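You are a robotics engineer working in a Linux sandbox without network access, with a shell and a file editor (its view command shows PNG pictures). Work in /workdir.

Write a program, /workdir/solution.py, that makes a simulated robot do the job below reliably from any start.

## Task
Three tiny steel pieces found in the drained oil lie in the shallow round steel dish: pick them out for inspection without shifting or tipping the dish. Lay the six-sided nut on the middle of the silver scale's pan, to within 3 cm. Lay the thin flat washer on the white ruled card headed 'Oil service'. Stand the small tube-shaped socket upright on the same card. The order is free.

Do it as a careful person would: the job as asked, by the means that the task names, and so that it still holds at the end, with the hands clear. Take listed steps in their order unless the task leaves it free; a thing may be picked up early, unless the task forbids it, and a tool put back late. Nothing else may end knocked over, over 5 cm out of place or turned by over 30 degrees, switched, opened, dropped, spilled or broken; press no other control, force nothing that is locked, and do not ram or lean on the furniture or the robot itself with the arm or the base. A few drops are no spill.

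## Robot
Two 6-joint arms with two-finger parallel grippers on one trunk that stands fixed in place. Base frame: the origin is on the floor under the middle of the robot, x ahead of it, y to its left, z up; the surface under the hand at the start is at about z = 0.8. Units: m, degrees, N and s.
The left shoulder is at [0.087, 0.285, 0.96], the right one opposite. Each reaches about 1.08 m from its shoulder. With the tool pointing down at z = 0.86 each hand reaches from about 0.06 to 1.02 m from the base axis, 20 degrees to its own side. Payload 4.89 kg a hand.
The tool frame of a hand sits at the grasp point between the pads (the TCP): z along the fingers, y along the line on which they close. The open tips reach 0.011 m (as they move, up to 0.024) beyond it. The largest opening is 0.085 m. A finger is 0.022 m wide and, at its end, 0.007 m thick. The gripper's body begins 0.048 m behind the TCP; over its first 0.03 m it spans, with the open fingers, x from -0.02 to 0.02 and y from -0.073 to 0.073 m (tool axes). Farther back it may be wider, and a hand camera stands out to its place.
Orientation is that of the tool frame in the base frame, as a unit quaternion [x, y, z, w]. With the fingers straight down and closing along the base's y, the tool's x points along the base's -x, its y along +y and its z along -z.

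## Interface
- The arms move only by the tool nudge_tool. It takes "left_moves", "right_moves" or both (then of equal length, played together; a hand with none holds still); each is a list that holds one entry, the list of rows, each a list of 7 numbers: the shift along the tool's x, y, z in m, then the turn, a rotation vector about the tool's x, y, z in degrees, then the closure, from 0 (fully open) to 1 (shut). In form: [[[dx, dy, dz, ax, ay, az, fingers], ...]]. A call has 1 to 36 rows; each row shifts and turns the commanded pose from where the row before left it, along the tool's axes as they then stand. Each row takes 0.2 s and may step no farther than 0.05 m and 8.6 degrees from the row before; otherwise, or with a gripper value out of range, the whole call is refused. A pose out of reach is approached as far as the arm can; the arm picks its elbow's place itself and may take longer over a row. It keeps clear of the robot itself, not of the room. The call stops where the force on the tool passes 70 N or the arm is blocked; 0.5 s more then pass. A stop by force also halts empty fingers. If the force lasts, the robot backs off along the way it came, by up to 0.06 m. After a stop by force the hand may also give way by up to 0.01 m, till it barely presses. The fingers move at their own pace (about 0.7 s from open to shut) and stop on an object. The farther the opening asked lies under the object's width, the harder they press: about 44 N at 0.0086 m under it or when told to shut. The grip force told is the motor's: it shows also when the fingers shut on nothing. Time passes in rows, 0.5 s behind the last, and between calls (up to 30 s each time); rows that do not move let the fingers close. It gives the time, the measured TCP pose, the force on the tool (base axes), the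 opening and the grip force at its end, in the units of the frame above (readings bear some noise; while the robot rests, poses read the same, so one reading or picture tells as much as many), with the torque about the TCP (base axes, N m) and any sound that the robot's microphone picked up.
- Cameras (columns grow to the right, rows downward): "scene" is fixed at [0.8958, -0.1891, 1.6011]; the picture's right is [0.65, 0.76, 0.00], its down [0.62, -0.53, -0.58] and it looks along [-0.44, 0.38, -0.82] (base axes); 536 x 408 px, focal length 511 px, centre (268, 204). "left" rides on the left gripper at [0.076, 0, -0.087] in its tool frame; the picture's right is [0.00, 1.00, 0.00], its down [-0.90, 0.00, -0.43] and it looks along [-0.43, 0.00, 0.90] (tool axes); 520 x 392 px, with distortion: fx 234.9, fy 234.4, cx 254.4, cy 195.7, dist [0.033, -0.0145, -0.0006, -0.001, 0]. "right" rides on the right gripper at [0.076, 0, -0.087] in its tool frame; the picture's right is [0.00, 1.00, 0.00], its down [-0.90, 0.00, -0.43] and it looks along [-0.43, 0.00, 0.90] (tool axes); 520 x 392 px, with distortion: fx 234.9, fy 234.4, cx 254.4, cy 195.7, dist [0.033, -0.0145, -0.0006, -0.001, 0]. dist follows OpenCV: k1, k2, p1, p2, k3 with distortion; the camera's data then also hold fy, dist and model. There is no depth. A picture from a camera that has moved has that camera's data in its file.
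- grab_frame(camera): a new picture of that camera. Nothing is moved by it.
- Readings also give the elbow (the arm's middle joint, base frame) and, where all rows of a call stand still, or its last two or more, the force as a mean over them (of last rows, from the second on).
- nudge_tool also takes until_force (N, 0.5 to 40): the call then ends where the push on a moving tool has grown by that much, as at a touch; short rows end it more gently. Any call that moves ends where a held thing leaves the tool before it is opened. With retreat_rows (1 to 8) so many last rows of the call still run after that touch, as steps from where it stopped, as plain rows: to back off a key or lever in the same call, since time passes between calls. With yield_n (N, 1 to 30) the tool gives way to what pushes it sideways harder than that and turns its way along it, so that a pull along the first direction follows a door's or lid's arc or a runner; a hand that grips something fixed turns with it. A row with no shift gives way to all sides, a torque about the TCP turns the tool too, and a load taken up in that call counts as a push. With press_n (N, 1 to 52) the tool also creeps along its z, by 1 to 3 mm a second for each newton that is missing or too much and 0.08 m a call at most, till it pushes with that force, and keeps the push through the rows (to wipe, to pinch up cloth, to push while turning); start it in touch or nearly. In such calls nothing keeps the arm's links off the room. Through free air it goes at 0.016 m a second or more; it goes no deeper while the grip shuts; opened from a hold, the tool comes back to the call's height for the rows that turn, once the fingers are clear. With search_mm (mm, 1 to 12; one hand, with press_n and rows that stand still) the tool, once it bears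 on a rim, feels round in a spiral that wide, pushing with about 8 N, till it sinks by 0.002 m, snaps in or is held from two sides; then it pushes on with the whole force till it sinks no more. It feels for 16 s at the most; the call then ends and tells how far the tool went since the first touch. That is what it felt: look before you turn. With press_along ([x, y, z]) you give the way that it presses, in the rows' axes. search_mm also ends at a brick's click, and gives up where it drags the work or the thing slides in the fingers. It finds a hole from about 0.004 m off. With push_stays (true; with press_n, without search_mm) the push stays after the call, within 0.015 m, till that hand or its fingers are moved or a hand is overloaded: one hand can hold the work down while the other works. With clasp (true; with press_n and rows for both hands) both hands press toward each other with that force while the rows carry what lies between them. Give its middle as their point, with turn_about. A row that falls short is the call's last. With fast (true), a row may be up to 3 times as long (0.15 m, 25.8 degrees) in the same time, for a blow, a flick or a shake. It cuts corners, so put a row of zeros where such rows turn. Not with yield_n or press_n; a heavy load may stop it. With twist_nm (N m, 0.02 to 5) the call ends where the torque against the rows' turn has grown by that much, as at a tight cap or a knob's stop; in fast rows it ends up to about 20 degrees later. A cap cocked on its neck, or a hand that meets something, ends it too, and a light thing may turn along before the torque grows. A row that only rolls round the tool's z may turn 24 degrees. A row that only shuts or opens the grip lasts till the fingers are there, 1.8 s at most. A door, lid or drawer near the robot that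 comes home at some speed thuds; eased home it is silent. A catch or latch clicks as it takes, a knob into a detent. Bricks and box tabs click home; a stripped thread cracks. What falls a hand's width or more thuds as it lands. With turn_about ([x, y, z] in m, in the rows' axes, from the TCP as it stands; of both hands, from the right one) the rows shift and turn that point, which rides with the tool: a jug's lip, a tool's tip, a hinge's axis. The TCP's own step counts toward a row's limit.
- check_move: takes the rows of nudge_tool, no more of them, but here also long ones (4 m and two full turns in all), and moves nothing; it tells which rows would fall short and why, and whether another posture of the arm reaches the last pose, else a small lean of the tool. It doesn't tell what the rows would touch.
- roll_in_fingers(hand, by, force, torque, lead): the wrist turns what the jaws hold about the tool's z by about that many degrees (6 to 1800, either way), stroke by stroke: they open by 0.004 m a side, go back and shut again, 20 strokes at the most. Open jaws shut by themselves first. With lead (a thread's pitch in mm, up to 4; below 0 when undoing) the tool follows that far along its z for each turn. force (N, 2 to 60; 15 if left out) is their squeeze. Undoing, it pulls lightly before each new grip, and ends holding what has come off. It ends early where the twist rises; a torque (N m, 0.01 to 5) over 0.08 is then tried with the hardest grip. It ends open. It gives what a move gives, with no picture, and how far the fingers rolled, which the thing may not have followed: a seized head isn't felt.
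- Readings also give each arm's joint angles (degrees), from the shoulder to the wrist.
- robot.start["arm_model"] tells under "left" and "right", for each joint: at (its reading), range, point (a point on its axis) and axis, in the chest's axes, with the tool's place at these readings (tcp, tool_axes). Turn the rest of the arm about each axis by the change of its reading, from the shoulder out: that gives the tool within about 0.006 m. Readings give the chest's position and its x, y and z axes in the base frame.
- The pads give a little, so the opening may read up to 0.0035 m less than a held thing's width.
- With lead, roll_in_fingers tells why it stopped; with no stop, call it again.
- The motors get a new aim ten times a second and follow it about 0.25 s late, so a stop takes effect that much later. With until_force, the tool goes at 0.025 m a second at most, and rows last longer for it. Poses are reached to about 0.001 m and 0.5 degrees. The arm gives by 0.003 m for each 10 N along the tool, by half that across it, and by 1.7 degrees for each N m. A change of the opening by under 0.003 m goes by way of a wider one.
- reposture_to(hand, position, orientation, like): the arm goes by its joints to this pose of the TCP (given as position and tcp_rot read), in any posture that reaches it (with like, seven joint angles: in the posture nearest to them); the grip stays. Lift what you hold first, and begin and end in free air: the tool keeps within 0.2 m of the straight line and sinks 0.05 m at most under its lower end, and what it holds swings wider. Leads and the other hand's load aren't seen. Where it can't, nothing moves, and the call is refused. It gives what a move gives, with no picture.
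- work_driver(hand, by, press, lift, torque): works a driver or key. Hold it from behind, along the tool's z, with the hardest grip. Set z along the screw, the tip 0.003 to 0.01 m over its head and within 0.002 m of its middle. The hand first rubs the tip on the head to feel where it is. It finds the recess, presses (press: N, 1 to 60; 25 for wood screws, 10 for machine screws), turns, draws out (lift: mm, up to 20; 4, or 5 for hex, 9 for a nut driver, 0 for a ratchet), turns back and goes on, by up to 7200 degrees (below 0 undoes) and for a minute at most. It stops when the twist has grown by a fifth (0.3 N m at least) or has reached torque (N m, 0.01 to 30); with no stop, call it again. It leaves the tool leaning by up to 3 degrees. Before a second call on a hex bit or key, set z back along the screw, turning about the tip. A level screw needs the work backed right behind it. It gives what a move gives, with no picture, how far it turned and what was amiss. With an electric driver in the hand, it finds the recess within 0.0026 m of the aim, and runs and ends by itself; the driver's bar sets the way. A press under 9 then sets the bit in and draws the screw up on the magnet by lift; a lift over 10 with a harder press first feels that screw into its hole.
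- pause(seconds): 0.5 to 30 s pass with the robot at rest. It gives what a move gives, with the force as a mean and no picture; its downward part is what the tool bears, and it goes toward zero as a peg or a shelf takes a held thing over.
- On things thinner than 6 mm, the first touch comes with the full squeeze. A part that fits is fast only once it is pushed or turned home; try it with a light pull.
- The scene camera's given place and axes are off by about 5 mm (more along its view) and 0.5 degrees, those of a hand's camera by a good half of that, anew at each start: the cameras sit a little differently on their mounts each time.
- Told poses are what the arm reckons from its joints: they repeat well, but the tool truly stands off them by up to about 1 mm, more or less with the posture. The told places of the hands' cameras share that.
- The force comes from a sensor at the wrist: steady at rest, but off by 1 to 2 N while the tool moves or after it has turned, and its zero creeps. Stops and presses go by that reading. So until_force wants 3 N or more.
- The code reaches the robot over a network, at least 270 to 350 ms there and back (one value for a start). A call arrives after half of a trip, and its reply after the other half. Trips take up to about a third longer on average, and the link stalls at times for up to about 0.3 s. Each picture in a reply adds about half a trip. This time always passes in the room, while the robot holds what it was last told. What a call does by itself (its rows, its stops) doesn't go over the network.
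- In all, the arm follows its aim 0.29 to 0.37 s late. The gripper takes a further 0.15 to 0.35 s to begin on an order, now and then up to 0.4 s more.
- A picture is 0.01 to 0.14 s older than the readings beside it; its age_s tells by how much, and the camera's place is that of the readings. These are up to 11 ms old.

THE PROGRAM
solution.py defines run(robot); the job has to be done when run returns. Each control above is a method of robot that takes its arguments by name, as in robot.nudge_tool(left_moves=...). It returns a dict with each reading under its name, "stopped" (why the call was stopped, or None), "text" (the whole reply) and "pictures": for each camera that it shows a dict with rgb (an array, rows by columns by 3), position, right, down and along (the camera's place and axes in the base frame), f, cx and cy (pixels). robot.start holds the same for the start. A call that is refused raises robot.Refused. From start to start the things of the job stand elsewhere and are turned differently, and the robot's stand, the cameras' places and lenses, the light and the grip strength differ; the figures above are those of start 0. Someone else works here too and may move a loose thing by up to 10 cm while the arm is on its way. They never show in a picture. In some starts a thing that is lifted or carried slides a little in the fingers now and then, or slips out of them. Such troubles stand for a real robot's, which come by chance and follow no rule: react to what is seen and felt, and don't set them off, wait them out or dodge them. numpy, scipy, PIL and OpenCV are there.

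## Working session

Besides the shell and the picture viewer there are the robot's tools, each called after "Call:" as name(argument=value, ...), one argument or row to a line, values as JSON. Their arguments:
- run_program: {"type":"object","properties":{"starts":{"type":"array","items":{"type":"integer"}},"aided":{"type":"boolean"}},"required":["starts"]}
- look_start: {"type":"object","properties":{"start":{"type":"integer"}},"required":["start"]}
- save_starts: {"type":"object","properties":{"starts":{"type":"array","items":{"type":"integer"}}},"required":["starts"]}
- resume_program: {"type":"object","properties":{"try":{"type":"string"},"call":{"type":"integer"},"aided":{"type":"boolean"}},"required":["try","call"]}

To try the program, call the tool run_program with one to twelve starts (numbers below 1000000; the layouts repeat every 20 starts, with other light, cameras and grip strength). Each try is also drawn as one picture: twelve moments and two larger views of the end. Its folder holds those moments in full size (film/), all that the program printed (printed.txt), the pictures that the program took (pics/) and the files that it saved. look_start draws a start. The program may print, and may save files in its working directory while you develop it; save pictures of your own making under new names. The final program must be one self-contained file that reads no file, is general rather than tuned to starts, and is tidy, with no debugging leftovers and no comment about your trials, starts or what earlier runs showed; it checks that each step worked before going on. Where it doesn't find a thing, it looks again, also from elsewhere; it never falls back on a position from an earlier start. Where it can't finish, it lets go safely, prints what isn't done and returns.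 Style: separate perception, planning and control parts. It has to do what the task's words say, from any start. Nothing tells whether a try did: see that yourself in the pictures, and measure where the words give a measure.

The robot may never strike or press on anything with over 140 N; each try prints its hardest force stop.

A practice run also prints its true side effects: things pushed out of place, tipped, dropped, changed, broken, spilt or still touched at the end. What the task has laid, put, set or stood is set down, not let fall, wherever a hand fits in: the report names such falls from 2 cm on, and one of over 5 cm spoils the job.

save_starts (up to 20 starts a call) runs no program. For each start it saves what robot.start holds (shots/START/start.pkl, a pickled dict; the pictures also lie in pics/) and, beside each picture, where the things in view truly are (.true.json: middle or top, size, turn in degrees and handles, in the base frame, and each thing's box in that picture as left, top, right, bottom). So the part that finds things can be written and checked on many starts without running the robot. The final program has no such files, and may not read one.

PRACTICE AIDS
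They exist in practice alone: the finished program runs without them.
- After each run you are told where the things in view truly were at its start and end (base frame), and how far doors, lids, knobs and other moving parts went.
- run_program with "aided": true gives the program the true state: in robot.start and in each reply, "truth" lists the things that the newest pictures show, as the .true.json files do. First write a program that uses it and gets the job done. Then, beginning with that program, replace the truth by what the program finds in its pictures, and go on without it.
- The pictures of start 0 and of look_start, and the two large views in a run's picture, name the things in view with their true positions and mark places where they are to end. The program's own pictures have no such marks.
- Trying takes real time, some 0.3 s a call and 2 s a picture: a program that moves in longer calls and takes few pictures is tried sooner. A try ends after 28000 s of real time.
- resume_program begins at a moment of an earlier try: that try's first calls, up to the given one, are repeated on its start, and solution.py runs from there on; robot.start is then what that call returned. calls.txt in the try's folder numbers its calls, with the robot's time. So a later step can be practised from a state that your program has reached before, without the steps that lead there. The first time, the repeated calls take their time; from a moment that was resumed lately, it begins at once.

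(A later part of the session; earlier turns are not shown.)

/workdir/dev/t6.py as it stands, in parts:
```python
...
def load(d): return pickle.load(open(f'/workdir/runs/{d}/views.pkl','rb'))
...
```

Call:
run_program(
  starts=[40,41,42,43,44,45,46,47,48,49,50,51],
)

```text
start 40: the program ran to its end; ended at 218 s after 105 calls; force stops 0; side effects: none; picture: runs/018_start40/film.png
truly, at the start (base frame, m): nut middle [0.511, 0.025, 0.818], turned -90.0 degrees; kitchen scale pan top [0.769, 0.2, 0.818], turned -90.0 degrees; washer middle [0.531, 0.075, 0.815], turned -90.0 degrees; index card middle [0.528, 0.28, 0.801], turned -13.0 degrees; wrench socket middle [0.481, 0.065, 0.828], turned -90.0 degrees; steel parts dish middle [0.511, 0.05, 0.821], turned -90.0 degrees; short tape strip middle [0.687, -0.26, 0.868], turned -93.0 degrees; measuring jug middle [0.751, 0.42, 0.872], turned 110.0 degrees; long tape strip middle [0.738, -0.252, 0.868], turned -93.0 degrees; taped engine oil bottle middle [0.745, -0.233, 0.835], turned -93.0 degrees; kinked tape strip middle [0.762, -0.262, 0.867], turned -93.0 degrees; kitchen scale tare button middle [0.665, 0.145, 0.819], slid to -0.0 (shut 0.0, open 0.002); oil type note middle [0.661, -0.334, 0.8], its own corners [[0.639, -0.286, 0.8], [0.638, -0.382, 0.802], [0.683, -0.382, 0.8], [0.684, -0.287, 0.8]], 100% lying open; kitchen scale middle [0.751, 0.2, 0.809], turned -90.0 degrees; long funnel middle [0.734, -0.357, 0.824], turned 118.0 degrees; oil bottle cap middle [0.857, -0.224, 0.835], turned -93.0 degrees
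truly, at the end (base frame, m): nut middle [0.769, 0.199, 0.822], turned -60.0 degrees; kitchen scale pan top [0.769, 0.2, 0.818], turned -90.0 degrees; washer middle [0.55, 0.275, 0.803], turned -132.0 degrees; index card middle [0.528, 0.28, 0.801], turned -14.0 degrees; wrench socket middle [0.506, 0.285, 0.816], turned -54.0 degrees; steel parts dish middle [0.511, 0.05, 0.821], turned -90.0 degrees; kitchen scale tare button middle [0.665, 0.145, 0.819], slid to -0.0 (shut 0.0, open 0.002); kitchen scale middle [0.751, 0.2, 0.809], turned -90.0 degrees; measuring jug middle [0.751, 0.42, 0.872], turned 110.0 degrees; oil type note middle [0.661, -0.334, 0.8], its own corners [[0.639, -0.286, 0.8], [0.638, -0.382, 0.802], [0.683, -0.382, 0.8], [0.684, -0.287, 0.8]], 100% lying open; short tape strip middle [0.687, -0.26, 0.868], turned -93.0 degrees
truly, parts that move: kitchen scale tare button slides from 0 (shut) to 2 (open) mm: -0 at the start, -0 to -0 on the way, -0 at the end
Trying again: the nut is no longer where it was seen.
Done: the socket on the card.
Done: the nut on the scale.
Done: the washer on the card.

start 41: the program ran to its end; ended at 2190 s after 1154 calls; force stops 0; side effects: none; picture: runs/018_start41/film.png
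truly, at the start (base frame, m): nut middle [0.57, 0.025, 0.818], turned -90.0 degrees; kitchen scale pan top [0.828, 0.2, 0.818], turned -90.0 degrees; washer middle [0.59, 0.075, 0.815], turned -90.0 degrees; index card middle [0.488, 0.366, 0.801], turned 164.0 degrees; wrench socket middle [0.54, 0.065, 0.828], turned -90.0 degrees; steel parts dish middle [0.57, 0.05, 0.821], turned -90.0 degrees; short tape strip middle [0.737, -0.26, 0.868], turned -93.0 degrees; kitchen scale tare button middle [0.724, 0.145, 0.819], slid to -0.0 (shut 0.0, open 0.002); taped engine oil bottle middle [0.795, -0.233, 0.835], turned -93.0 degrees; long tape strip middle [0.788, -0.252, 0.868], turned -93.0 degrees; kinked tape strip middle [0.812, -0.262, 0.867], turned -93.0 degrees; oil type note middle [0.711, -0.334, 0.8], its own corners [[0.689, -0.286, 0.8], [0.688, -0.382, 0.802], [0.733, -0.383, 0.8], [0.734, -0.287, 0.8]], 100% lying open; kitchen scale middle [0.81, 0.2, 0.809], turned -90.0 degrees; measuring jug middle [0.81, 0.42, 0.872], turned 110.0 degrees; oil bottle cap middle [0.907, -0.224, 0.835], turned -93.0 degrees; long funnel middle [0.784, -0.358, 0.824], turned 118.0 degrees
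truly, at the end (base frame, m): nut middle [0.827, 0.2, 0.822], turned -120.0 degrees; kitchen scale pan top [0.828, 0.2, 0.818], turned -90.0 degrees; washer middle [0.597, 0.068, 0.826], turned -131.0 degrees; index card middle [0.488, 0.366, 0.801], turned 164.0 degrees; wrench socket middle [0.467, 0.371, 0.816], turned -54.0 degrees; steel parts dish middle [0.57, 0.05, 0.821], turned -90.0 degrees; measuring jug middle [0.81, 0.42, 0.872], turned 110.0 degrees; kitchen scale tare button middle [0.724, 0.145, 0.819], slid to -0.0 (shut 0.0, open 0.002); kitchen scale middle [0.81, 0.2, 0.809], turned -90.0 degrees; oil type note middle [0.711, -0.334, 0.8], its own corners [[0.689, -0.286, 0.8], [0.688, -0.382, 0.802], [0.733, -0.383, 0.8], [0.734, -0.287, 0.8]], 100% lying open; short tape strip middle [0.737, -0.26, 0.868], turned -93.0 degrees
truly, parts that move: kitchen scale tare button slides from 0 (shut) to 2 (open) mm: -0 at the start, -0 to -0 on the way, -0 at the end
Trying again: the fingers did not get hold of the washer.
Trying again: the hand did not arrive (out of reach).
Trying again: the hand did not arrive (out of reach).
Trying again: the hand did not arrive (out of reach).
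Trying again: the hand did not arrive (out of reach).
Trying again: the hand did not arrive (out of reach).
Trying again: the hand did not arrive (out of reach).
Trying again: the hand did not arrive (out of reach).
Trying again: the hand did not arrive (out of reach).
Done: the socket on the card.
Done: the nut on the scale.
Not done: the washer on the card.

start 42: the program ran to its end; ended at 239 s after 112 calls; force stops 0; side effects: none; picture: runs/018_start42/film.png
truly, at the start (base frame, m): nut middle [0.467, 0.025, 0.818], turned -90.0 degrees; kitchen scale pan top [0.725, 0.2, 0.818], turned -90.0 degrees; washer middle [0.487, 0.075, 0.815], turned -90.0 degrees; index card middle [0.45, 0.256, 0.801], turned -15.0 degrees; wrench socket middle [0.437, 0.065, 0.828], turned -90.0 degrees; steel parts dish middle [0.467, 0.05, 0.821], turned -90.0 degrees; measuring jug middle [0.707, 0.42, 0.872], turned 110.0 degrees; kitchen scale tare button middle [0.621, 0.145, 0.819], slid to -0.0 (shut 0.0, open 0.002); short tape strip middle [0.737, -0.26, 0.868], turned -93.0 degrees; kitchen scale middle [0.707, 0.2, 0.809], turned -90.0 degrees; long tape strip middle [0.788, -0.252, 0.868], turned -93.0 degrees; taped engine oil bottle middle [0.795, -0.233, 0.835], turned -93.0 degrees; kinked tape strip middle [0.812, -0.262, 0.867], turned -93.0 degrees; oil type note middle [0.711, -0.334, 0.8], its own corners [[0.689, -0.286, 0.8], [0.688, -0.382, 0.802], [0.733, -0.382, 0.8], [0.734, -0.287, 0.8]], 100% lying open
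truly, at the end (base frame, m): nut middle [0.725, 0.199, 0.822], turned 0.0 degrees; kitchen scale pan top [0.725, 0.2, 0.818], turned -90.0 degrees; washer middle [0.471, 0.25, 0.803], turned -131.0 degrees; index card middle [0.45, 0.256, 0.801], turned -15.0 degrees; wrench socket middle [0.429, 0.261, 0.816], turned -54.0 degrees; steel parts dish middle [0.467, 0.05, 0.821], turned -90.0 degrees; kitchen scale tare button middle [0.621, 0.145, 0.819], slid to -0.0 (shut 0.0, open 0.002); kitchen scale middle [0.707, 0.2, 0.809], turned -90.0 degrees; measuring jug middle [0.707, 0.42, 0.872], turned 110.0 degrees; oil type note middle [0.711, -0.334, 0.8], its own corners [[0.689, -0.286, 0.8], [0.688, -0.382, 0.802], [0.733, -0.382, 0.8], [0.734, -0.287, 0.8]], 100% lying open; short tape strip middle [0.737, -0.26, 0.868], turned -93.0 degrees
truly, parts that move: kitchen scale tare button slides from 0 (shut) to 2 (open) mm: -0 at the start, -0 to -0 on the way, -0 at the end
Trying again: the nut slipped out of the fingers.
Done: the socket on the card.
Done: the nut on the scale.
Done: the washer on the card.

start 43: the program ran to its end; ended at 364 s after 168 calls; force stops 0; side effects: none; picture: runs/018_start43/film.png
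truly, at the start (base frame, m): nut middle [0.58, -0.036, 0.818], turned -90.0 degrees; kitchen scale pan top [0.838, 0.139, 0.818], turned -90.0 degrees; washer middle [0.6, 0.014, 0.815], turned -90.0 degrees; index card middle [0.491, 0.324, 0.801], turned -149.0 degrees; wrench socket middle [0.55, 0.004, 0.828], turned -90.0 degrees; steel parts dish middle [0.58, -0.011, 0.821], turned -90.0 degrees; measuring jug middle [0.82, 0.359, 0.872], turned 110.0 degrees; short tape strip middle [0.787, -0.21, 0.868], turned -93.0 degrees; long tape strip middle [0.838, -0.202, 0.868], turned -93.0 degrees; kitchen scale middle [0.82, 0.139, 0.809], turned -90.0 degrees; oil type note middle [0.761, -0.284, 0.8], its own corners [[0.739, -0.236, 0.8], [0.738, -0.332, 0.802], [0.783, -0.332, 0.8], [0.784, -0.237, 0.8]], 100% lying open; kitchen scale tare button middle [0.734, 0.084, 0.819], slid to -0.0 (shut 0.0, open 0.002); taped engine oil bottle middle [0.845, -0.183, 0.835], turned -93.0 degrees; kinked tape strip middle [0.862, -0.212, 0.867], turned -93.0 degrees
truly, at the end (base frame, m): nut middle [0.838, 0.14, 0.822], turned 180.0 degrees; kitchen scale pan top [0.838, 0.139, 0.818], turned -90.0 degrees; washer middle [0.471, 0.313, 0.803], turned -14.0 degrees; index card middle [0.491, 0.325, 0.801], turned -149.0 degrees; wrench socket middle [0.506, 0.34, 0.816], turned -178.0 degrees; steel parts dish middle [0.58, -0.011, 0.821], turned -90.0 degrees; measuring jug middle [0.82, 0.359, 0.872], turned 110.0 degrees; kitchen scale tare button middle [0.734, 0.084, 0.819], slid to -0.0 (shut 0.0, open 0.002); kitchen scale middle [0.82, 0.139, 0.809], turned -90.0 degrees
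truly, parts that move: kitchen scale tare button slides from 0 (shut) to 2 (open) mm: -0 at the start, -0 to -0 on the way, -0 at the end
Trying again: the socket slipped out of the fingers.
Trying again: the washer slipped out of the fingers.
Trying again: the washer slipped out of the fingers.
Done: the socket on the card.
Done: the nut on the scale.
Done: the washer on the card.

start 44: the program ran to its end; ended at 435 s after 206 calls; force stops 0; side effects: none; picture: runs/018_start44/film.png
truly, at the start (base frame, m): nut middle [0.558, 0.025, 0.818], turned -90.0 degrees; kitchen scale pan top [0.816, 0.2, 0.818], turned -90.0 degrees; washer middle [0.578, 0.075, 0.815], turned -90.0 degrees; index card middle [0.513, 0.354, 0.801], turned 122.0 degrees; wrench socket middle [0.528, 0.065, 0.828], turned -90.0 degrees; steel parts dish middle [0.558, 0.05, 0.821], turned -90.0 degrees; short tape strip middle [0.687, -0.26, 0.868], turned -93.0 degrees; long tape strip middle [0.738, -0.252, 0.868], turned -93.0 degrees; taped engine oil bottle middle [0.745, -0.233, 0.835], turned -93.0 degrees; kinked tape strip middle [0.762, -0.262, 0.867], turned -93.0 degrees; oil type note middle [0.661, -0.334, 0.8], its own corners [[0.639, -0.286, 0.8], [0.638, -0.382, 0.802], [0.683, -0.383, 0.8], [0.684, -0.287, 0.8]], 100% lying open; kitchen scale tare button middle [0.712, 0.145, 0.819], slid to -0.0 (shut 0.0, open 0.002); oil bottle cap middle [0.857, -0.224, 0.835], turned -93.0 degrees; long funnel middle [0.734, -0.358, 0.824], turned 118.0 degrees; measuring jug middle [0.798, 0.42, 0.872], turned 110.0 degrees
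truly, at the end (base frame, m): nut middle [0.814, 0.2, 0.822], turned 180.0 degrees; kitchen scale pan top [0.816, 0.2, 0.818], turned -90.0 degrees; washer middle [0.525, 0.335, 0.803], turned -93.0 degrees; index card middle [0.513, 0.354, 0.801], turned 122.0 degrees; wrench socket middle [0.501, 0.373, 0.816], turned -55.0 degrees; steel parts dish middle [0.558, 0.05, 0.821], turned -90.0 degrees; measuring jug middle [0.798, 0.42, 0.872], turned 110.0 degrees; kitchen scale tare button middle [0.712, 0.145, 0.819], slid to -0.0 (shut 0.0, open 0.002); kitchen scale middle [0.798, 0.2, 0.809], turned -90.0 degrees; oil type note middle [0.661, -0.334, 0.8], its own corners [[0.639, -0.286, 0.8], [0.638, -0.382, 0.802], [0.683, -0.383, 0.8], [0.684, -0.287, 0.8]], 100% lying open; short tape strip middle [0.687, -0.26, 0.868], turned -93.0 degrees; long tape strip middle [0.738, -0.252, 0.868], turned -93.0 degrees
truly, parts that move: kitchen scale tare button slides from 0 (shut) to 2 (open) mm: -0 at the start, -0 to -0 on the way, -0 at the end
Trying again: the washer slipped out of the fingers.
Trying again: the washer slipped out of the fingers.
Trying again: the washer slipped out of the fingers.
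Trying again: the washer slipped out of the fingers.
Done: the socket on the card.
Done: the nut on the scale.
Done: the washer on the card.

start 45: the program ran to its end; ended at 201 s after 97 calls; force stops 0; side effects: none; picture: runs/018_start45/film.png
truly, at the start (base frame, m): nut middle [0.431, 0.025, 0.818], turned -90.0 degrees; kitchen scale pan top [0.689, 0.2, 0.818], turned -90.0 degrees; washer middle [0.451, 0.075, 0.815], turned -90.0 degrees; index card middle [0.447, 0.216, 0.801], turned -13.0 degrees; wrench socket middle [0.401, 0.065, 0.828], turned -90.0 degrees; steel parts dish middle [0.431, 0.05, 0.821], turned -90.0 degrees; measuring jug middle [0.671, 0.42, 0.872], turned 110.0 degrees; kitchen scale tare button middle [0.585, 0.145, 0.819], slid to -0.0 (shut 0.0, open 0.002); kitchen scale middle [0.671, 0.2, 0.809], turned -90.0 degrees; taped engine oil bottle middle [0.795, -0.233, 0.835], turned -93.0 degrees; oil type note middle [0.711, -0.334, 0.8], its own corners [[0.689, -0.286, 0.8], [0.688, -0.382, 0.802], [0.733, -0.383, 0.8], [0.734, -0.287, 0.8]], 100% lying open
truly, at the end (base frame, m): nut middle [0.688, 0.203, 0.822], turned -119.0 degrees; kitchen scale pan top [0.689, 0.2, 0.818], turned -90.0 degrees; washer middle [0.468, 0.211, 0.803], turned -135.0 degrees; index card middle [0.447, 0.216, 0.801], turned -13.0 degrees; wrench socket middle [0.424, 0.222, 0.816], turned -55.0 degrees; steel parts dish middle [0.431, 0.05, 0.821], turned -90.0 degrees; kitchen scale tare button middle [0.585, 0.145, 0.819], slid to -0.0 (shut 0.0, open 0.002); kitchen scale middle [0.671, 0.2, 0.809], turned -90.0 degrees; measuring jug middle [0.671, 0.42, 0.872], turned 110.0 degrees; oil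 type note middle [0.711, -0.334, 0.8], its own corners [[0.689, -0.286, 0.8], [0.688, -0.382, 0.802], [0.733, -0.383, 0.8], [0.734, -0.287, 0.8]], 100% lying open; short tape strip middle [0.737, -0.26, 0.868], turned -93.0 degrees
truly, parts that move: kitchen scale tare button slides from 0 (shut) to 2 (open) mm: -0 at the start, -0 to -0 on the way, -0 at the end
Done: the socket on the card.
Done: the nut on the scale.
Done: the washer on the card.

start 46: the program ran to its end; ended at 211 s after 99 calls; force stops 0; side effects: none; picture: runs/018_start46/film.png
truly, at the start (base frame, m): nut middle [0.53, -0.081, 0.818], turned -90.0 degrees; kitchen scale pan top [0.788, 0.094, 0.818], turned -90.0 degrees; washer middle [0.55, -0.031, 0.815], turned -90.0 degrees; index card middle [0.537, 0.286, 0.801], turned 11.0 degrees; wrench socket middle [0.5, -0.041, 0.828], turned -90.0 degrees; steel parts dish middle [0.53, -0.056, 0.821], turned -90.0 degrees; short tape strip middle [0.737, -0.26, 0.868], turned -93.0 degrees; measuring jug middle [0.77, 0.314, 0.872], turned 110.0 degrees; long tape strip middle [0.788, -0.252, 0.868], turned -93.0 degrees; taped engine oil bottle middle [0.795, -0.233, 0.835], turned -93.0 degrees; kinked tape strip middle [0.812, -0.262, 0.867], turned -93.0 degrees; oil type note middle [0.711, -0.334, 0.8], its own corners [[0.689, -0.286, 0.8], [0.688, -0.382, 0.802], [0.733, -0.383, 0.8], [0.734, -0.287, 0.8]], 100% lying open; long funnel middle [0.784, -0.358, 0.824], turned 118.0 degrees; kitchen scale tare button middle [0.684, 0.039, 0.819], slid to -0.0 (shut 0.0, open 0.002); kitchen scale middle [0.77, 0.094, 0.809], turned -90.0 degrees; oil bottle cap middle [0.907, -0.224, 0.835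], turned -93.0 degrees
truly, at the end (base frame, m): nut middle [0.789, 0.094, 0.822], turned 179.0 degrees; kitchen scale pan top [0.788, 0.094, 0.818], turned -90.0 degrees; washer middle [0.515, 0.281, 0.803], turned -132.0 degrees; index card middle [0.537, 0.286, 0.801], turned 11.0 degrees; wrench socket middle [0.558, 0.29, 0.816], turned -80.0 degrees; steel parts dish middle [0.53, -0.056, 0.821], turned -90.0 degrees; measuring jug middle [0.77, 0.314, 0.872], turned 110.0 degrees; kitchen scale tare button middle [0.684, 0.039, 0.819], slid to -0.0 (shut 0.0, open 0.002); kitchen scale middle [0.77, 0.094, 0.809], turned -90.0 degrees; oil type note middle [0.711, -0.334, 0.8], its own corners [[0.689, -0.286, 0.8], [0.688, -0.382, 0.802], [0.733, -0.383, 0.8], [0.734, -0.287, 0.8]], 100% lying open; short tape strip middle [0.737, -0.26, 0.868], turned -93.0 degrees
truly, parts that move: kitchen scale tare button slides from 0 (shut) to 2 (open) mm: -0 at the start, -0 to -0 on the way, -0 at the end
Done: the socket on the card.
Done: the nut on the scale.
Done: the washer on the card.

start 47: the program ran to its end; ended at 198 s after 95 calls; force stops 0; side effects: none; picture: runs/018_start47/film.png
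truly, at the start (base frame, m): nut middle [0.495, 0.075, 0.818], turned -90.0 degrees; kitchen scale pan top [0.753, 0.25, 0.818], turned -90.0 degrees; washer middle [0.515, 0.125, 0.815], turned -90.0 degrees; index card middle [0.459, 0.343, 0.801], turned 169.0 degrees; wrench socket middle [0.465, 0.115, 0.828], turned -90.0 degrees; steel parts dish middle [0.495, 0.1, 0.821], turned -90.0 degrees; kitchen scale tare button middle [0.649, 0.195, 0.819], slid to -0.0 (shut 0.0, open 0.002); short tape strip middle [0.737, -0.21, 0.868], turned -93.0 degrees; long tape strip middle [0.788, -0.202, 0.868], turned -93.0 degrees; taped engine oil bottle middle [0.795, -0.183, 0.835], turned -93.0 degrees; measuring jug middle [0.735, 0.47, 0.872], turned 110.0 degrees; kinked tape strip middle [0.812, -0.212, 0.867], turned -93.0 degrees; kitchen scale middle [0.735, 0.25, 0.809], turned -90.0 degrees; oil type note middle [0.711, -0.284, 0.8], its own corners [[0.689, -0.236, 0.8], [0.688, -0.332, 0.802], [0.733, -0.333, 0.8], [0.734, -0.237, 0.8]], 100% lying open
truly, at the end (base frame, m): nut middle [0.751, 0.25, 0.822], turned 0.0 degrees; kitchen scale pan top [0.753, 0.25, 0.818], turned -90.0 degrees; washer middle [0.482, 0.34, 0.803], turned -139.0 degrees; index card middle [0.459, 0.343, 0.801], turned 169.0 degrees; wrench socket middle [0.437, 0.347, 0.816], turned -54.0 degrees; steel parts dish middle [0.495, 0.1, 0.821], turned -90.0 degrees; kitchen scale tare button middle [0.649, 0.195, 0.819], slid to -0.0 (shut 0.0, open 0.002); measuring jug middle [0.735, 0.47, 0.872], turned 110.0 degrees; kitchen scale middle [0.735, 0.25, 0.809], turned -90.0 degrees; oil type note middle [0.711, -0.284, 0.8], its own corners [[0.689, -0.236, 0.8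], [0.688, -0.332, 0.802], [0.733, -0.333, 0.8], [0.734, -0.237, 0.8]], 100% lying open
truly, parts that move: kitchen scale tare button slides from 0 (shut) to 2 (open) mm: -0 at the start, -0 to -0 on the way, -0 at the end
Done: the socket on the card.
Done: the nut on the scale.
Done: the washer on the card.

start 48: the program ran to its end; ended at 274 s after 133 calls; force stops 0; side effects: none; picture: runs/018_start48/film.png
truly, at the start (base frame, m): nut middle [0.53, -0.084, 0.818], turned -90.0 degrees; kitchen scale pan top [0.788, 0.091, 0.818], turned -90.0 degrees; washer middle [0.55, -0.034, 0.815], turned -90.0 degrees; index card middle [0.545, 0.134, 0.801], turned 105.0 degrees; wrench socket middle [0.5, -0.044, 0.828], turned -90.0 degrees; steel parts dish middle [0.53, -0.059, 0.821], turned -90.0 degrees; short tape strip middle [0.737, -0.26, 0.868], turned -93.0 degrees; long tape strip middle [0.788, -0.252, 0.868], turned -93.0 degrees; kinked tape strip middle [0.812, -0.262, 0.867], turned -93.0 degrees; taped engine oil bottle middle [0.795, -0.233, 0.835], turned -93.0 degrees; oil type note middle [0.711, -0.334, 0.8], its own corners [[0.689, -0.286, 0.8], [0.688, -0.382, 0.802], [0.733, -0.383, 0.8], [0.734, -0.287, 0.8]], 100% lying open; long funnel middle [0.784, -0.358, 0.824], turned 118.0 degrees; measuring jug middle [0.77, 0.311, 0.872], turned 110.0 degrees; kitchen scale tare button middle [0.684, 0.036, 0.819], slid to -0.0 (shut 0.0, open 0.002); oil bottle cap middle [0.907, -0.224, 0.835], turned -93.0 degrees; kitchen scale middle [0.77, 0.091, 0.809], turned -90.0 degrees
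truly, at the end (base frame, m): nut middle [0.79, 0.092, 0.822], turned -61.0 degrees; kitchen scale pan top [0.788, 0.091, 0.818], turned -90.0 degrees; washer middle [0.55, 0.113, 0.803], turned -169.0 degrees; index card middle [0.545, 0.134, 0.801], turned 105.0 degrees; wrench socket middle [0.54, 0.155, 0.816], turned -55.0 degrees; steel parts dish middle [0.53, -0.059, 0.821], turned -90.0 degrees; kitchen scale tare button middle [0.684, 0.036, 0.819], slid to -0.0 (shut 0.0, open 0.002); kitchen scale middle [0.77, 0.091, 0.809], turned -90.0 degrees; measuring jug middle [0.77, 0.311, 0.872], turned 110.0 degrees; oil type note middle [0.711, -0.334, 0.8], its own corners [[0.689, -0.286, 0.8], [0.688, -0.382, 0.802], [0.733, -0.383, 0.8], [0.734, -0.287, 0.8]], 100% lying open; short tape strip middle [0.737, -0.26, 0.868], turned -93.0 degrees; taped engine oil bottle middle [0.795, -0.233, 0.835], turned -93.0 degrees; long tape strip middle [0.788, -0.252, 0.868], turned -93.0 degrees
truly, parts that move: kitchen scale tare button slides from 0 (shut) to 2 (open) mm: -0 at the start, -0 to -0 on the way, -0 at the end
Done: the socket on the card.
Done: the nut on the scale.
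Done: the washer on the card.

start 49: the program ran to its end; ended at 207 s after 96 calls; force stops 0; side effects: none; picture: runs/018_start49/film.png
truly, at the start (base frame, m): nut middle [0.644, 0.075, 0.818], turned -90.0 degrees; kitchen scale pan top [0.902, 0.25, 0.818], turned -90.0 degrees; washer middle [0.664, 0.125, 0.815], turned -90.0 degrees; index card middle [0.674, 0.429, 0.801], turned 70.0 degrees; wrench socket middle [0.614, 0.115, 0.828], turned -90.0 degrees; steel parts dish middle [0.644, 0.1, 0.821], turned -90.0 degrees; measuring jug middle [0.884, 0.47, 0.872], turned 110.0 degrees; short tape strip middle [0.787, -0.21, 0.868], turned -93.0 degrees; long tape strip middle [0.838, -0.202, 0.868], turned -93.0 degrees; taped engine oil bottle middle [0.845, -0.183, 0.835], turned -93.0 degrees; kitchen scale tare button middle [0.798, 0.195, 0.819], slid to -0.0 (shut 0.0, open 0.002); kinked tape strip middle [0.862, -0.212, 0.867], turned -93.0 degrees; oil type note middle [0.761, -0.284, 0.8], its own corners [[0.739, -0.236, 0.8], [0.738, -0.332, 0.802], [0.783, -0.333, 0.8], [0.784, -0.237, 0.8]], 100% lying open; kitchen scale middle [0.884, 0.25, 0.809], turned -90.0 degrees
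truly, at the end (base frame, m): nut middle [0.903, 0.25, 0.822], turned -121.0 degrees; kitchen scale pan top [0.902, 0.25, 0.818], turned -90.0 degrees; washer middle [0.66, 0.392, 0.803], turned -110.0 degrees; index card middle [0.674, 0.429, 0.801], turned 70.0 degrees; wrench socket middle [0.676, 0.429, 0.816], turned -53.0 degrees; steel parts dish middle [0.644, 0.1, 0.821], turned -90.0 degrees; measuring jug middle [0.884, 0.47, 0.872], turned 110.0 degrees; kitchen scale tare button middle [0.798, 0.195, 0.819], slid to -0.0 (shut 0.0, open 0.002); kitchen scale middle [0.884, 0.25, 0.809], turned -90.0 degrees
truly, parts that move: kitchen scale tare button slides from 0 (shut) to 2 (open) mm: -0 at the start, -0 to -0 on the way, -0 at the end
Done: the socket on the card.
Done: the nut on the scale.
Done: the washer on the card.

start 50: the program ran to its end; ended at 196 s after 95 calls; force stops 0; side effects: none; picture: runs/018_start50/film.png
truly, at the start (base frame, m): nut middle [0.54, 0.025, 0.818], turned -90.0 degrees; kitchen scale pan top [0.798, 0.2, 0.818], turned -90.0 degrees; washer middle [0.56, 0.075, 0.815], turned -90.0 degrees; index card middle [0.487, 0.213, 0.801], turned 112.0 degrees; wrench socket middle [0.51, 0.065, 0.828], turned -90.0 degrees; steel parts dish middle [0.54, 0.05, 0.821], turned -90.0 degrees; short tape strip middle [0.687, -0.26, 0.868], turned -93.0 degrees; long tape strip middle [0.738, -0.252, 0.868], turned -93.0 degrees; taped engine oil bottle middle [0.745, -0.233, 0.835], turned -93.0 degrees; kinked tape strip middle [0.762, -0.262, 0.867], turned -93.0 degrees; measuring jug middle [0.78, 0.42, 0.872], turned 110.0 degrees; oil type note middle [0.661, -0.334, 0.8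], its own corners [[0.639, -0.286, 0.8], [0.638, -0.382, 0.802], [0.683, -0.383, 0.8], [0.684, -0.287, 0.8]], 100% lying open; kitchen scale tare button middle [0.694, 0.145, 0.819], slid to -0.0 (shut 0.0, open 0.002); long funnel middle [0.734, -0.358, 0.824], turned 118.0 degrees; kitchen scale middle [0.78, 0.2, 0.809], turned -90.0 degrees; oil bottle cap middle [0.857, -0.224, 0.835], turned -93.0 degrees
truly, at the end (base frame, m): nut middle [0.798, 0.2, 0.822], turned -60.0 degrees; kitchen scale pan top [0.798, 0.2, 0.818], turned -90.0 degrees; washer middle [0.495, 0.193, 0.803], turned -169.0 degrees; index card middle [0.487, 0.213, 0.801], turned 112.0 degrees; wrench socket middle [0.48, 0.235, 0.816], turned -55.0 degrees; steel parts dish middle [0.54, 0.05, 0.821], turned -90.0 degrees; kitchen scale tare button middle [0.694, 0.145, 0.819], slid to -0.0 (shut 0.0, open 0.002); kitchen scale middle [0.78, 0.2, 0.809], turned -90.0 degrees; measuring jug middle [0.78, 0.42, 0.872], turned 110.0 degrees; oil type note middle [0.661, -0.334, 0.8], its own corners [[0.639, -0.286, 0.8], [0.638, -0.382, 0.802], [0.683, -0.383, 0.8], [0.684, -0.287, 0.8]], 100% lying open; short tape strip middle [0.687, -0.26, 0.868], turned -93.0 degrees; long tape strip middle [0.738, -0.252, 0.868], turned -93.0 degrees
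truly, parts that move: kitchen scale tare button slides from 0 (shut) to 2 (open) mm: -0 at the start, -0 to -0 on the way, -0 at the end
Done: the socket on the card.
Done: the nut on the scale.
Done: the washer on the card.

start 51: the program ran to its end; ended at 209 s after 95 calls; force stops 0; side effects: none; picture: runs/018_start51/film.png
truly, at the start (base frame, m): nut middle [0.615, 0.025, 0.818], turned -90.0 degrees; kitchen scale pan top [0.873, 0.2, 0.818], turned -90.0 degrees; washer middle [0.635, 0.075, 0.815], turned -90.0 degrees; index card middle [0.526, 0.326, 0.801], turned 46.0 degrees; wrench socket middle [0.585, 0.065, 0.828], turned -90.0 degrees; steel parts dish middle [0.615, 0.05, 0.821], turned -90.0 degrees; short tape strip middle [0.787, -0.26, 0.868], turned -93.0 degrees; kitchen scale tare button middle [0.769, 0.145, 0.819], slid to -0.0 (shut 0.0, open 0.002); taped engine oil bottle middle [0.845, -0.233, 0.835], turned -93.0 degrees; long tape strip middle [0.838, -0.252, 0.868], turned -93.0 degrees; measuring jug middle [0.855, 0.42, 0.872], turned 110.0 degrees; kitchen scale middle [0.855, 0.2, 0.809], turned -90.0 degrees; oil type note middle [0.761, -0.334, 0.8], its own corners [[0.739, -0.286, 0.8], [0.738, -0.382, 0.802], [0.783, -0.383, 0.8], [0.784, -0.287, 0.8]], 100% lying open
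truly, at the end (base frame, m): nut middle [0.874, 0.201, 0.822], turned -120.0 degrees; kitchen scale pan top [0.873, 0.2, 0.818], turned -90.0 degrees; washer middle [0.51, 0.311, 0.803], turned -140.0 degrees; index card middle [0.526, 0.326, 0.801], turned 46.0 degrees; wrench socket middle [0.542, 0.343, 0.816], turned -55.0 degrees; steel parts dish middle [0.615, 0.05, 0.821], turned -90.0 degrees; measuring jug middle [0.855, 0.42, 0.872], turned 110.0 degrees; kitchen scale tare button middle [0.769, 0.145, 0.819], slid to -0.0 (shut 0.0, open 0.002); kitchen scale middle [0.855, 0.2, 0.809], turned -90.0 degrees
truly, parts that move: kitchen scale tare button slides from 0 (shut) to 2 (open) mm: -0 at the start, -0 to -0 on the way, -0 at the end
Done: the socket on the card.
Done: the nut on the scale.
Done: the washer on the card.
```

```bash
cd /workdir/runs/018_start41; ls | head; ls pics | wc -l; ls pics | grep png | sed -n 1,60p | tr '\n' ' '; sed -n 58,86p calls.txt | cut -c1-260
```

```text
calls.txt
film
film.png
pics
printed.txt
solution.py
1134
000_left.png 000_right.png 000_scene.png 002_scene.png 004_left.png 005_scene.png 007_left.png 008_scene.png 010_left.png 013_left.png 015_left.png 018_left.png 020_left.png 023_left.png 025_left.png 029_left.png 032_left.png 039_left.png 046_left.png 048_left.png 051_left.png 053_left.png 057_left.png 060_left.png 067_left.png 073_left.png 076_left.png 078_left.png 081_left.png 084_left.png 087_left.png 094_left.png 096_left.png 099_left.png 1000_left.png 1002_left.png 1004_left.png 1006_left.png 1008_left.png 1010_left.png 1012_left.png 1014_left.png 1016_left.png 1018_left.png 101_left.png 1021_left.png 1023_left.png 1025_left.png 1027_left.png 1029_left.png 1031_left.png 1033_left.png 1035_left.png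 1037_left.png 1039_left.png 103_left.png 1041_left.png 1043_left.png 1045_left.png 1047_left.png 58 125.8 s grab_frame
59 129.0 s nudge_tool
60 129.3 s grab_frame
61 132.5 s nudge_tool
62 132.9 s grab_frame
63 136.1 s nudge_tool
64 136.4 s grab_frame
65 139.7 s nudge_tool
66 141.3 s nudge_tool
67 141.6 s grab_frame
68 145.1 s nudge_tool
69 145.4 s grab_frame
70 148.8 s nudge_tool
71 152.3 s nudge_tool
72 154.7 s nudge_tool
73 157.2 s nudge_tool
74 159.0 s nudge_tool
75 159.3 s grab_frame
76 162.5 s nudge_tool
77 162.9 s grab_frame
78 166.1 s nudge_tool
79 166.4 s grab_frame
80 170.6 s nudge_tool
81 171.0 s grab_frame
82 173.7 s nudge_tool
83 174.0 s grab_frame
84 178.1 s nudge_tool
85 178.4 s grab_frame
86 182.2 s nudge_tool
```

View /workdir/runs/018_start41/film.png

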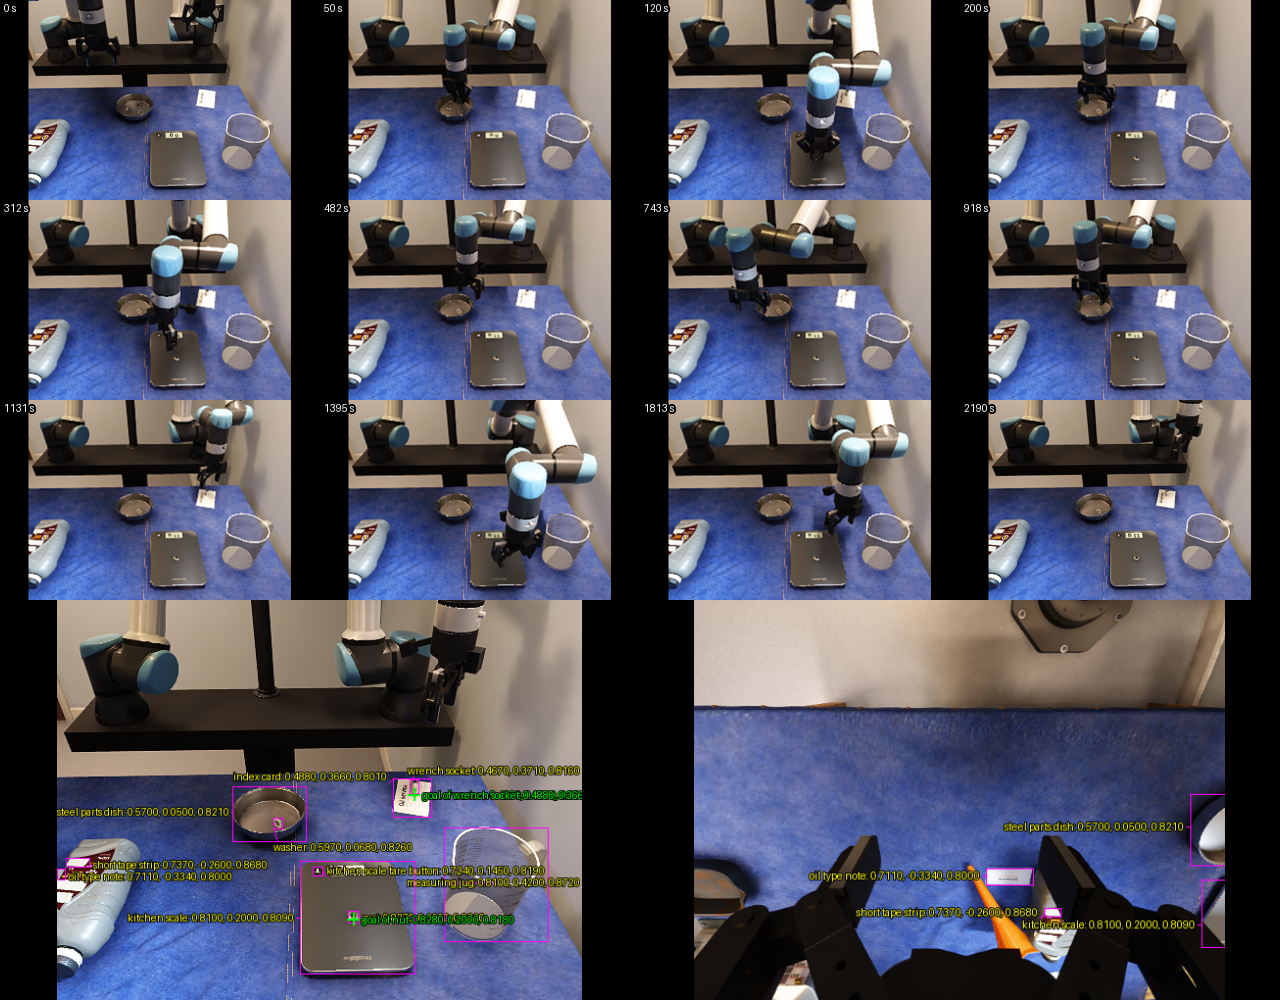

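```bash
cd /workdir/runs/018_start41; grep -n "" calls.txt | sed -n 50,76p | cut -d: -f2 | tr '\n' ';'; echo; ls pics | grep -E '^0[0-9][0-9]_left.png' | tr '\n' ' '; cat pics/084_left.json; python - <<'EOF'
import cv2,numpy as np
fs=['081','084','087','094','096','099']
import os
fs=[f[:3] for f in sorted(os.listdir('pics')) if f.endswith('left.png') and len(f)==12 and 70<int(f[:3])<104]
print(fs)
ims=[cv2.putText(cv2.imread(f'pics/{f}_left.png')[40:300,90:430].copy(),f,(5,20),0,0.6,(0,255,255),2) for f in fs]
while len(ims)%4: ims.append(ims[0]*0)
cv2.imwrite('/workdir/dev/m.png',np.vstack([np.hstack(ims[i:i+4]) for i in range(0,len(ims),4)]))
EOF
```

```text
50 104.7 s nudge_tool;51 107.7 s nudge_tool;52 112.6 s nudge_tool;53 112.9 s grab_frame;54 117.5 s nudge_tool;55 120.0 s nudge_tool;56 123.0 s nudge_tool;57 125.4 s nudge_tool;58 125.8 s grab_frame;59 129.0 s nudge_tool;60 129.3 s grab_frame;61 132.5 s nudge_tool;62 132.9 s grab_frame;63 136.1 s nudge_tool;64 136.4 s grab_frame;65 139.7 s nudge_tool;66 141.3 s nudge_tool;67 141.6 s grab_frame;68 145.1 s nudge_tool;69 145.4 s grab_frame;70 148.8 s nudge_tool;71 152.3 s nudge_tool;72 154.7 s nudge_tool;73 157.2 s nudge_tool;74 159.0 s nudge_tool;75 159.3 s grab_frame;76 162.5 s nudge_tool;
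000_left.png 004_left.png 007_left.png 010_left.png 013_left.png 015_left.png 018_left.png 020_left.png 023_left.png 025_left.png 029_left.png 032_left.png 039_left.png 046_left.png 048_left.png 051_left.png 053_left.png 057_left.png 060_left.png 067_left.png 073_left.png 076_left.png 078_left.png 081_left.png 084_left.png 087_left.png 094_left.png 096_left.png 099_left.png {"position": [0.5415, 0.016, 0.96], "right": [-0.7673, 0.6411, 0.0069], "down": [0.5809, 0.6907, 0.4306], "along": [0.2713, 0.3344, -0.9025], "f": 234.9, "cx": 254.4, "cy": 195.7, "fy": 234.4, "dist": [0.033, -0.0145, -0.0006, -0.001, 0], "model": "radial", "age_s": 0.039}['073', '076', '078', '081', '084', '087', '094', '096', '099', '101', '103']
```

View /workdir/dev/m.png

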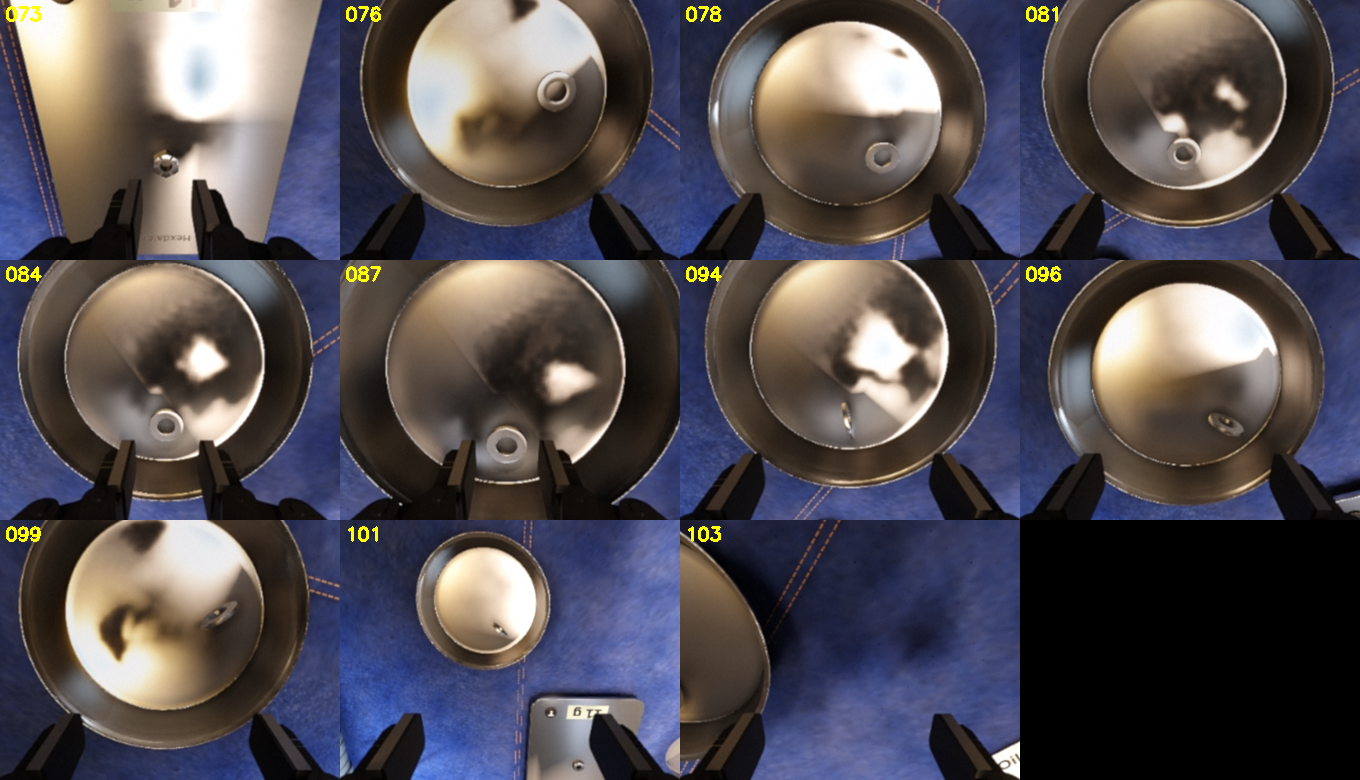

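```bash
cd /workdir/runs/018_start41; python - <<'EOF'
import json,glob,numpy as np,os
fs=sorted(glob.glob('pics/*_left.json'),key=lambda f:int(os.path.basename(f).split('_')[0]))
out=[]
for f in fs[28:175]:
    j=json.load(open(f)); r,d,a=map(np.array,(j['right'],j['down'],j['along']))
    x=-0.9*d-0.43*a; z=-0.43*d+0.9*a; x/=np.linalg.norm(x); z/=np.linalg.norm(z)
    p=np.array(j['position'])-0.076*x+0.087*z
    out.append(f"{os.path.basename(f)[:3]}:({p[0]:.2f},{p[1]:.2f},{p[2]:.2f},{np.degrees(np.arctan2(-r[0],r[1])):.0f})")
print(' '.join(out[:6]),'...',' '.join(out[95:135]))
EOF
cd ..; python - <<'EOF'
import cv2,numpy as np,os
def row(d,fs):
    return [cv2.putText(cv2.imread(f'{d}/pics/{f}').copy()[30:290,90:430].copy(),d[-2:]+':'+f[:3],(5,20),0,0.6,(0,255,255),2) for f in fs]
L=lambda d:[f for f in sorted(os.listdir(d+'/pics')) if f.endswith('left.png')]
a=L('018_start40'); b=L('018_start48'); print(len(a),len(b),[f[:3] for f in b])
ims=row('018_start40',a[16:20])+row('018_start48',b[27:55:2][:8])
while len(ims)%4: ims.append(ims[0]*0)
cv2.imwrite('/workdir/dev/m.png',np.vstack([np.hstack(ims[i:i+4]) for i in range(0,len(ims),4)]))
EOF
```

```text
099:(0.58,0.01,0.88,-75) 101:(0.60,0.08,1.03,0) 103:(0.52,0.16,0.88,35) 106:(0.51,0.09,0.88,-20) 108:(0.46,0.09,1.00,-75) 110:(0.79,0.06,0.88,-75) ... 310:(0.72,0.17,0.88,75) 312:(0.73,0.14,0.88,20) 314:(0.74,0.11,0.88,-35) 316:(0.74,0.18,0.88,-35) 319:(0.73,0.21,0.88,20) 321:(0.72,0.24,0.88,75) 323:(0.79,0.17,0.88,75) 325:(0.80,0.14,0.88,20) 327:(0.81,0.11,0.88,-35) 329:(0.81,0.18,0.88,-35) 331:(0.80,0.21,0.88,20) 333:(0.79,0.24,0.88,75) 335:(0.72,0.31,0.88,75) 338:(0.73,0.28,0.88,20) 340:(0.74,0.25,0.88,-35) 342:(0.87,0.11,0.88,-35) 344:(0.86,0.14,0.88,20) 346:(0.85,0.17,0.88,75) 348:(0.53,0.37,0.88,75) 350:(0.54,0.34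,0.88,20) 352:(0.55,0.31,0.88,-35) 354:(0.81,0.24,0.88,-35) 357:(0.78,0.25,0.88,20) 359:(0.79,0.28,0.88,75) 361:(0.85,0.24,0.88,75) 363:(0.86,0.21,0.88,20) 365:(0.87,0.18,0.88,-35) 367:(0.56,0.36,0.88,-35) 369:(0.55,0.39,0.88,20) 371:(0.54,0.39,0.88,75) 374:(0.45,0.39,0.88,75) 376:(0.46,0.36,0.88,20) 378:(0.47,0.33,0.88,-35) 380:(0.86,0.24,0.88,-35) 382:(0.87,0.25,0.88,20) 384:(0.85,0.28,0.88,75) 386:(0.89,0.16,0.88,75) 389:(0.59,0.08,0.88,55) 392:(0.59,0.05,0.88,-0) 394:(0.59,0.02,0.88,-55)
40 51 ['000', '004', '007', '010', '012', '015', '017', '020', '022', '025', '029', '032', '039', '047', '049', '052', '054', '058', '061', '068', '074', '077', '080', '082', '086', '088', '094', '100', '103', '106', '108', '110', '113', '115', '117', '120', '122', '124', '127', '130', '132', '138', '144', '146', '149', '151', '153', '155', '158', '160', '162']
```

View /workdir/dev/m.png

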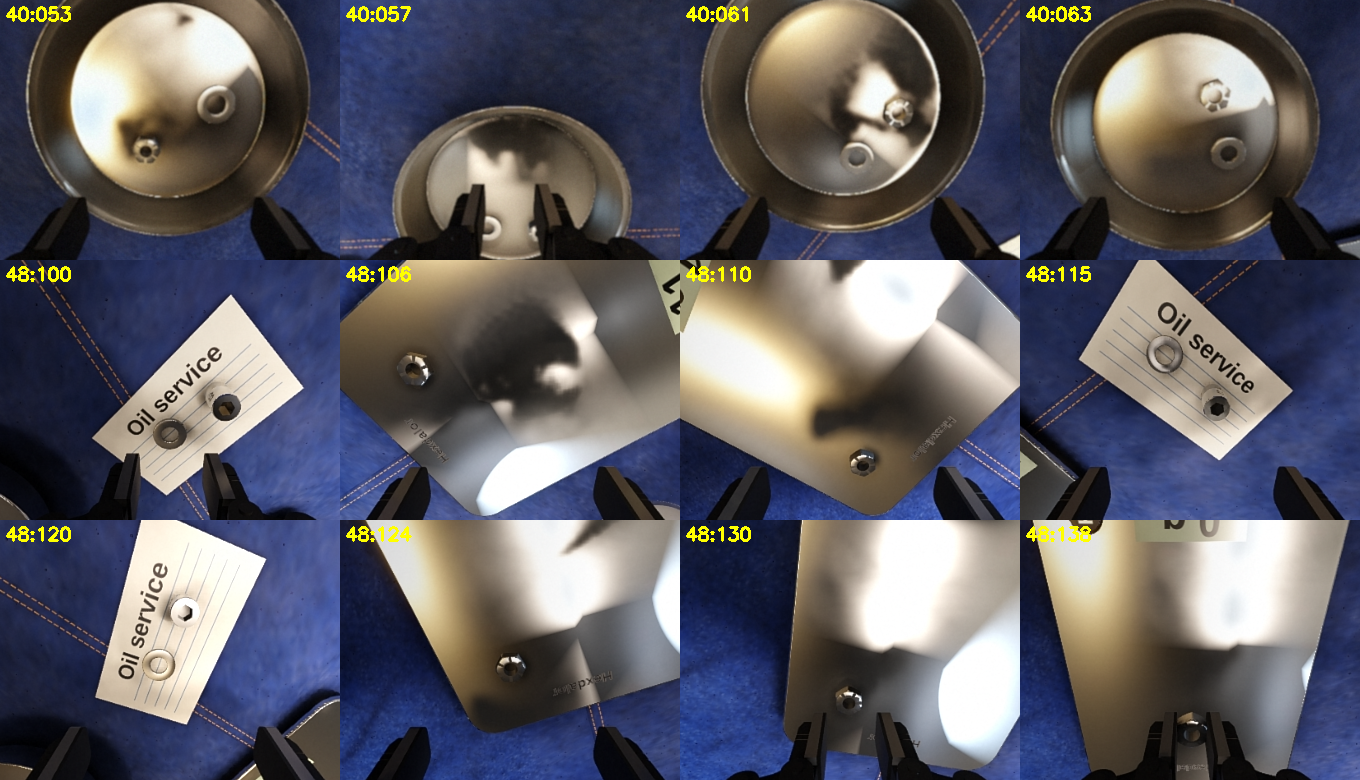

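```bash
cd /workdir/runs; python - <<'EOF'
import cv2,numpy as np,os
def row(d,fs):
    return [cv2.putText(cv2.resize(cv2.imread(f'{d}/pics/{f}_left.png'),(340,256),interpolation=3),d[-2:]+':'+f[:3],(5,20),0,0.6,(0,255,255),2) for f in fs]
ims=row('018_start48',['068','074','103','146'])
cv2.imwrite('/workdir/dev/m.png',np.hstack(ims))
EOF
```

```text
(no output)
```

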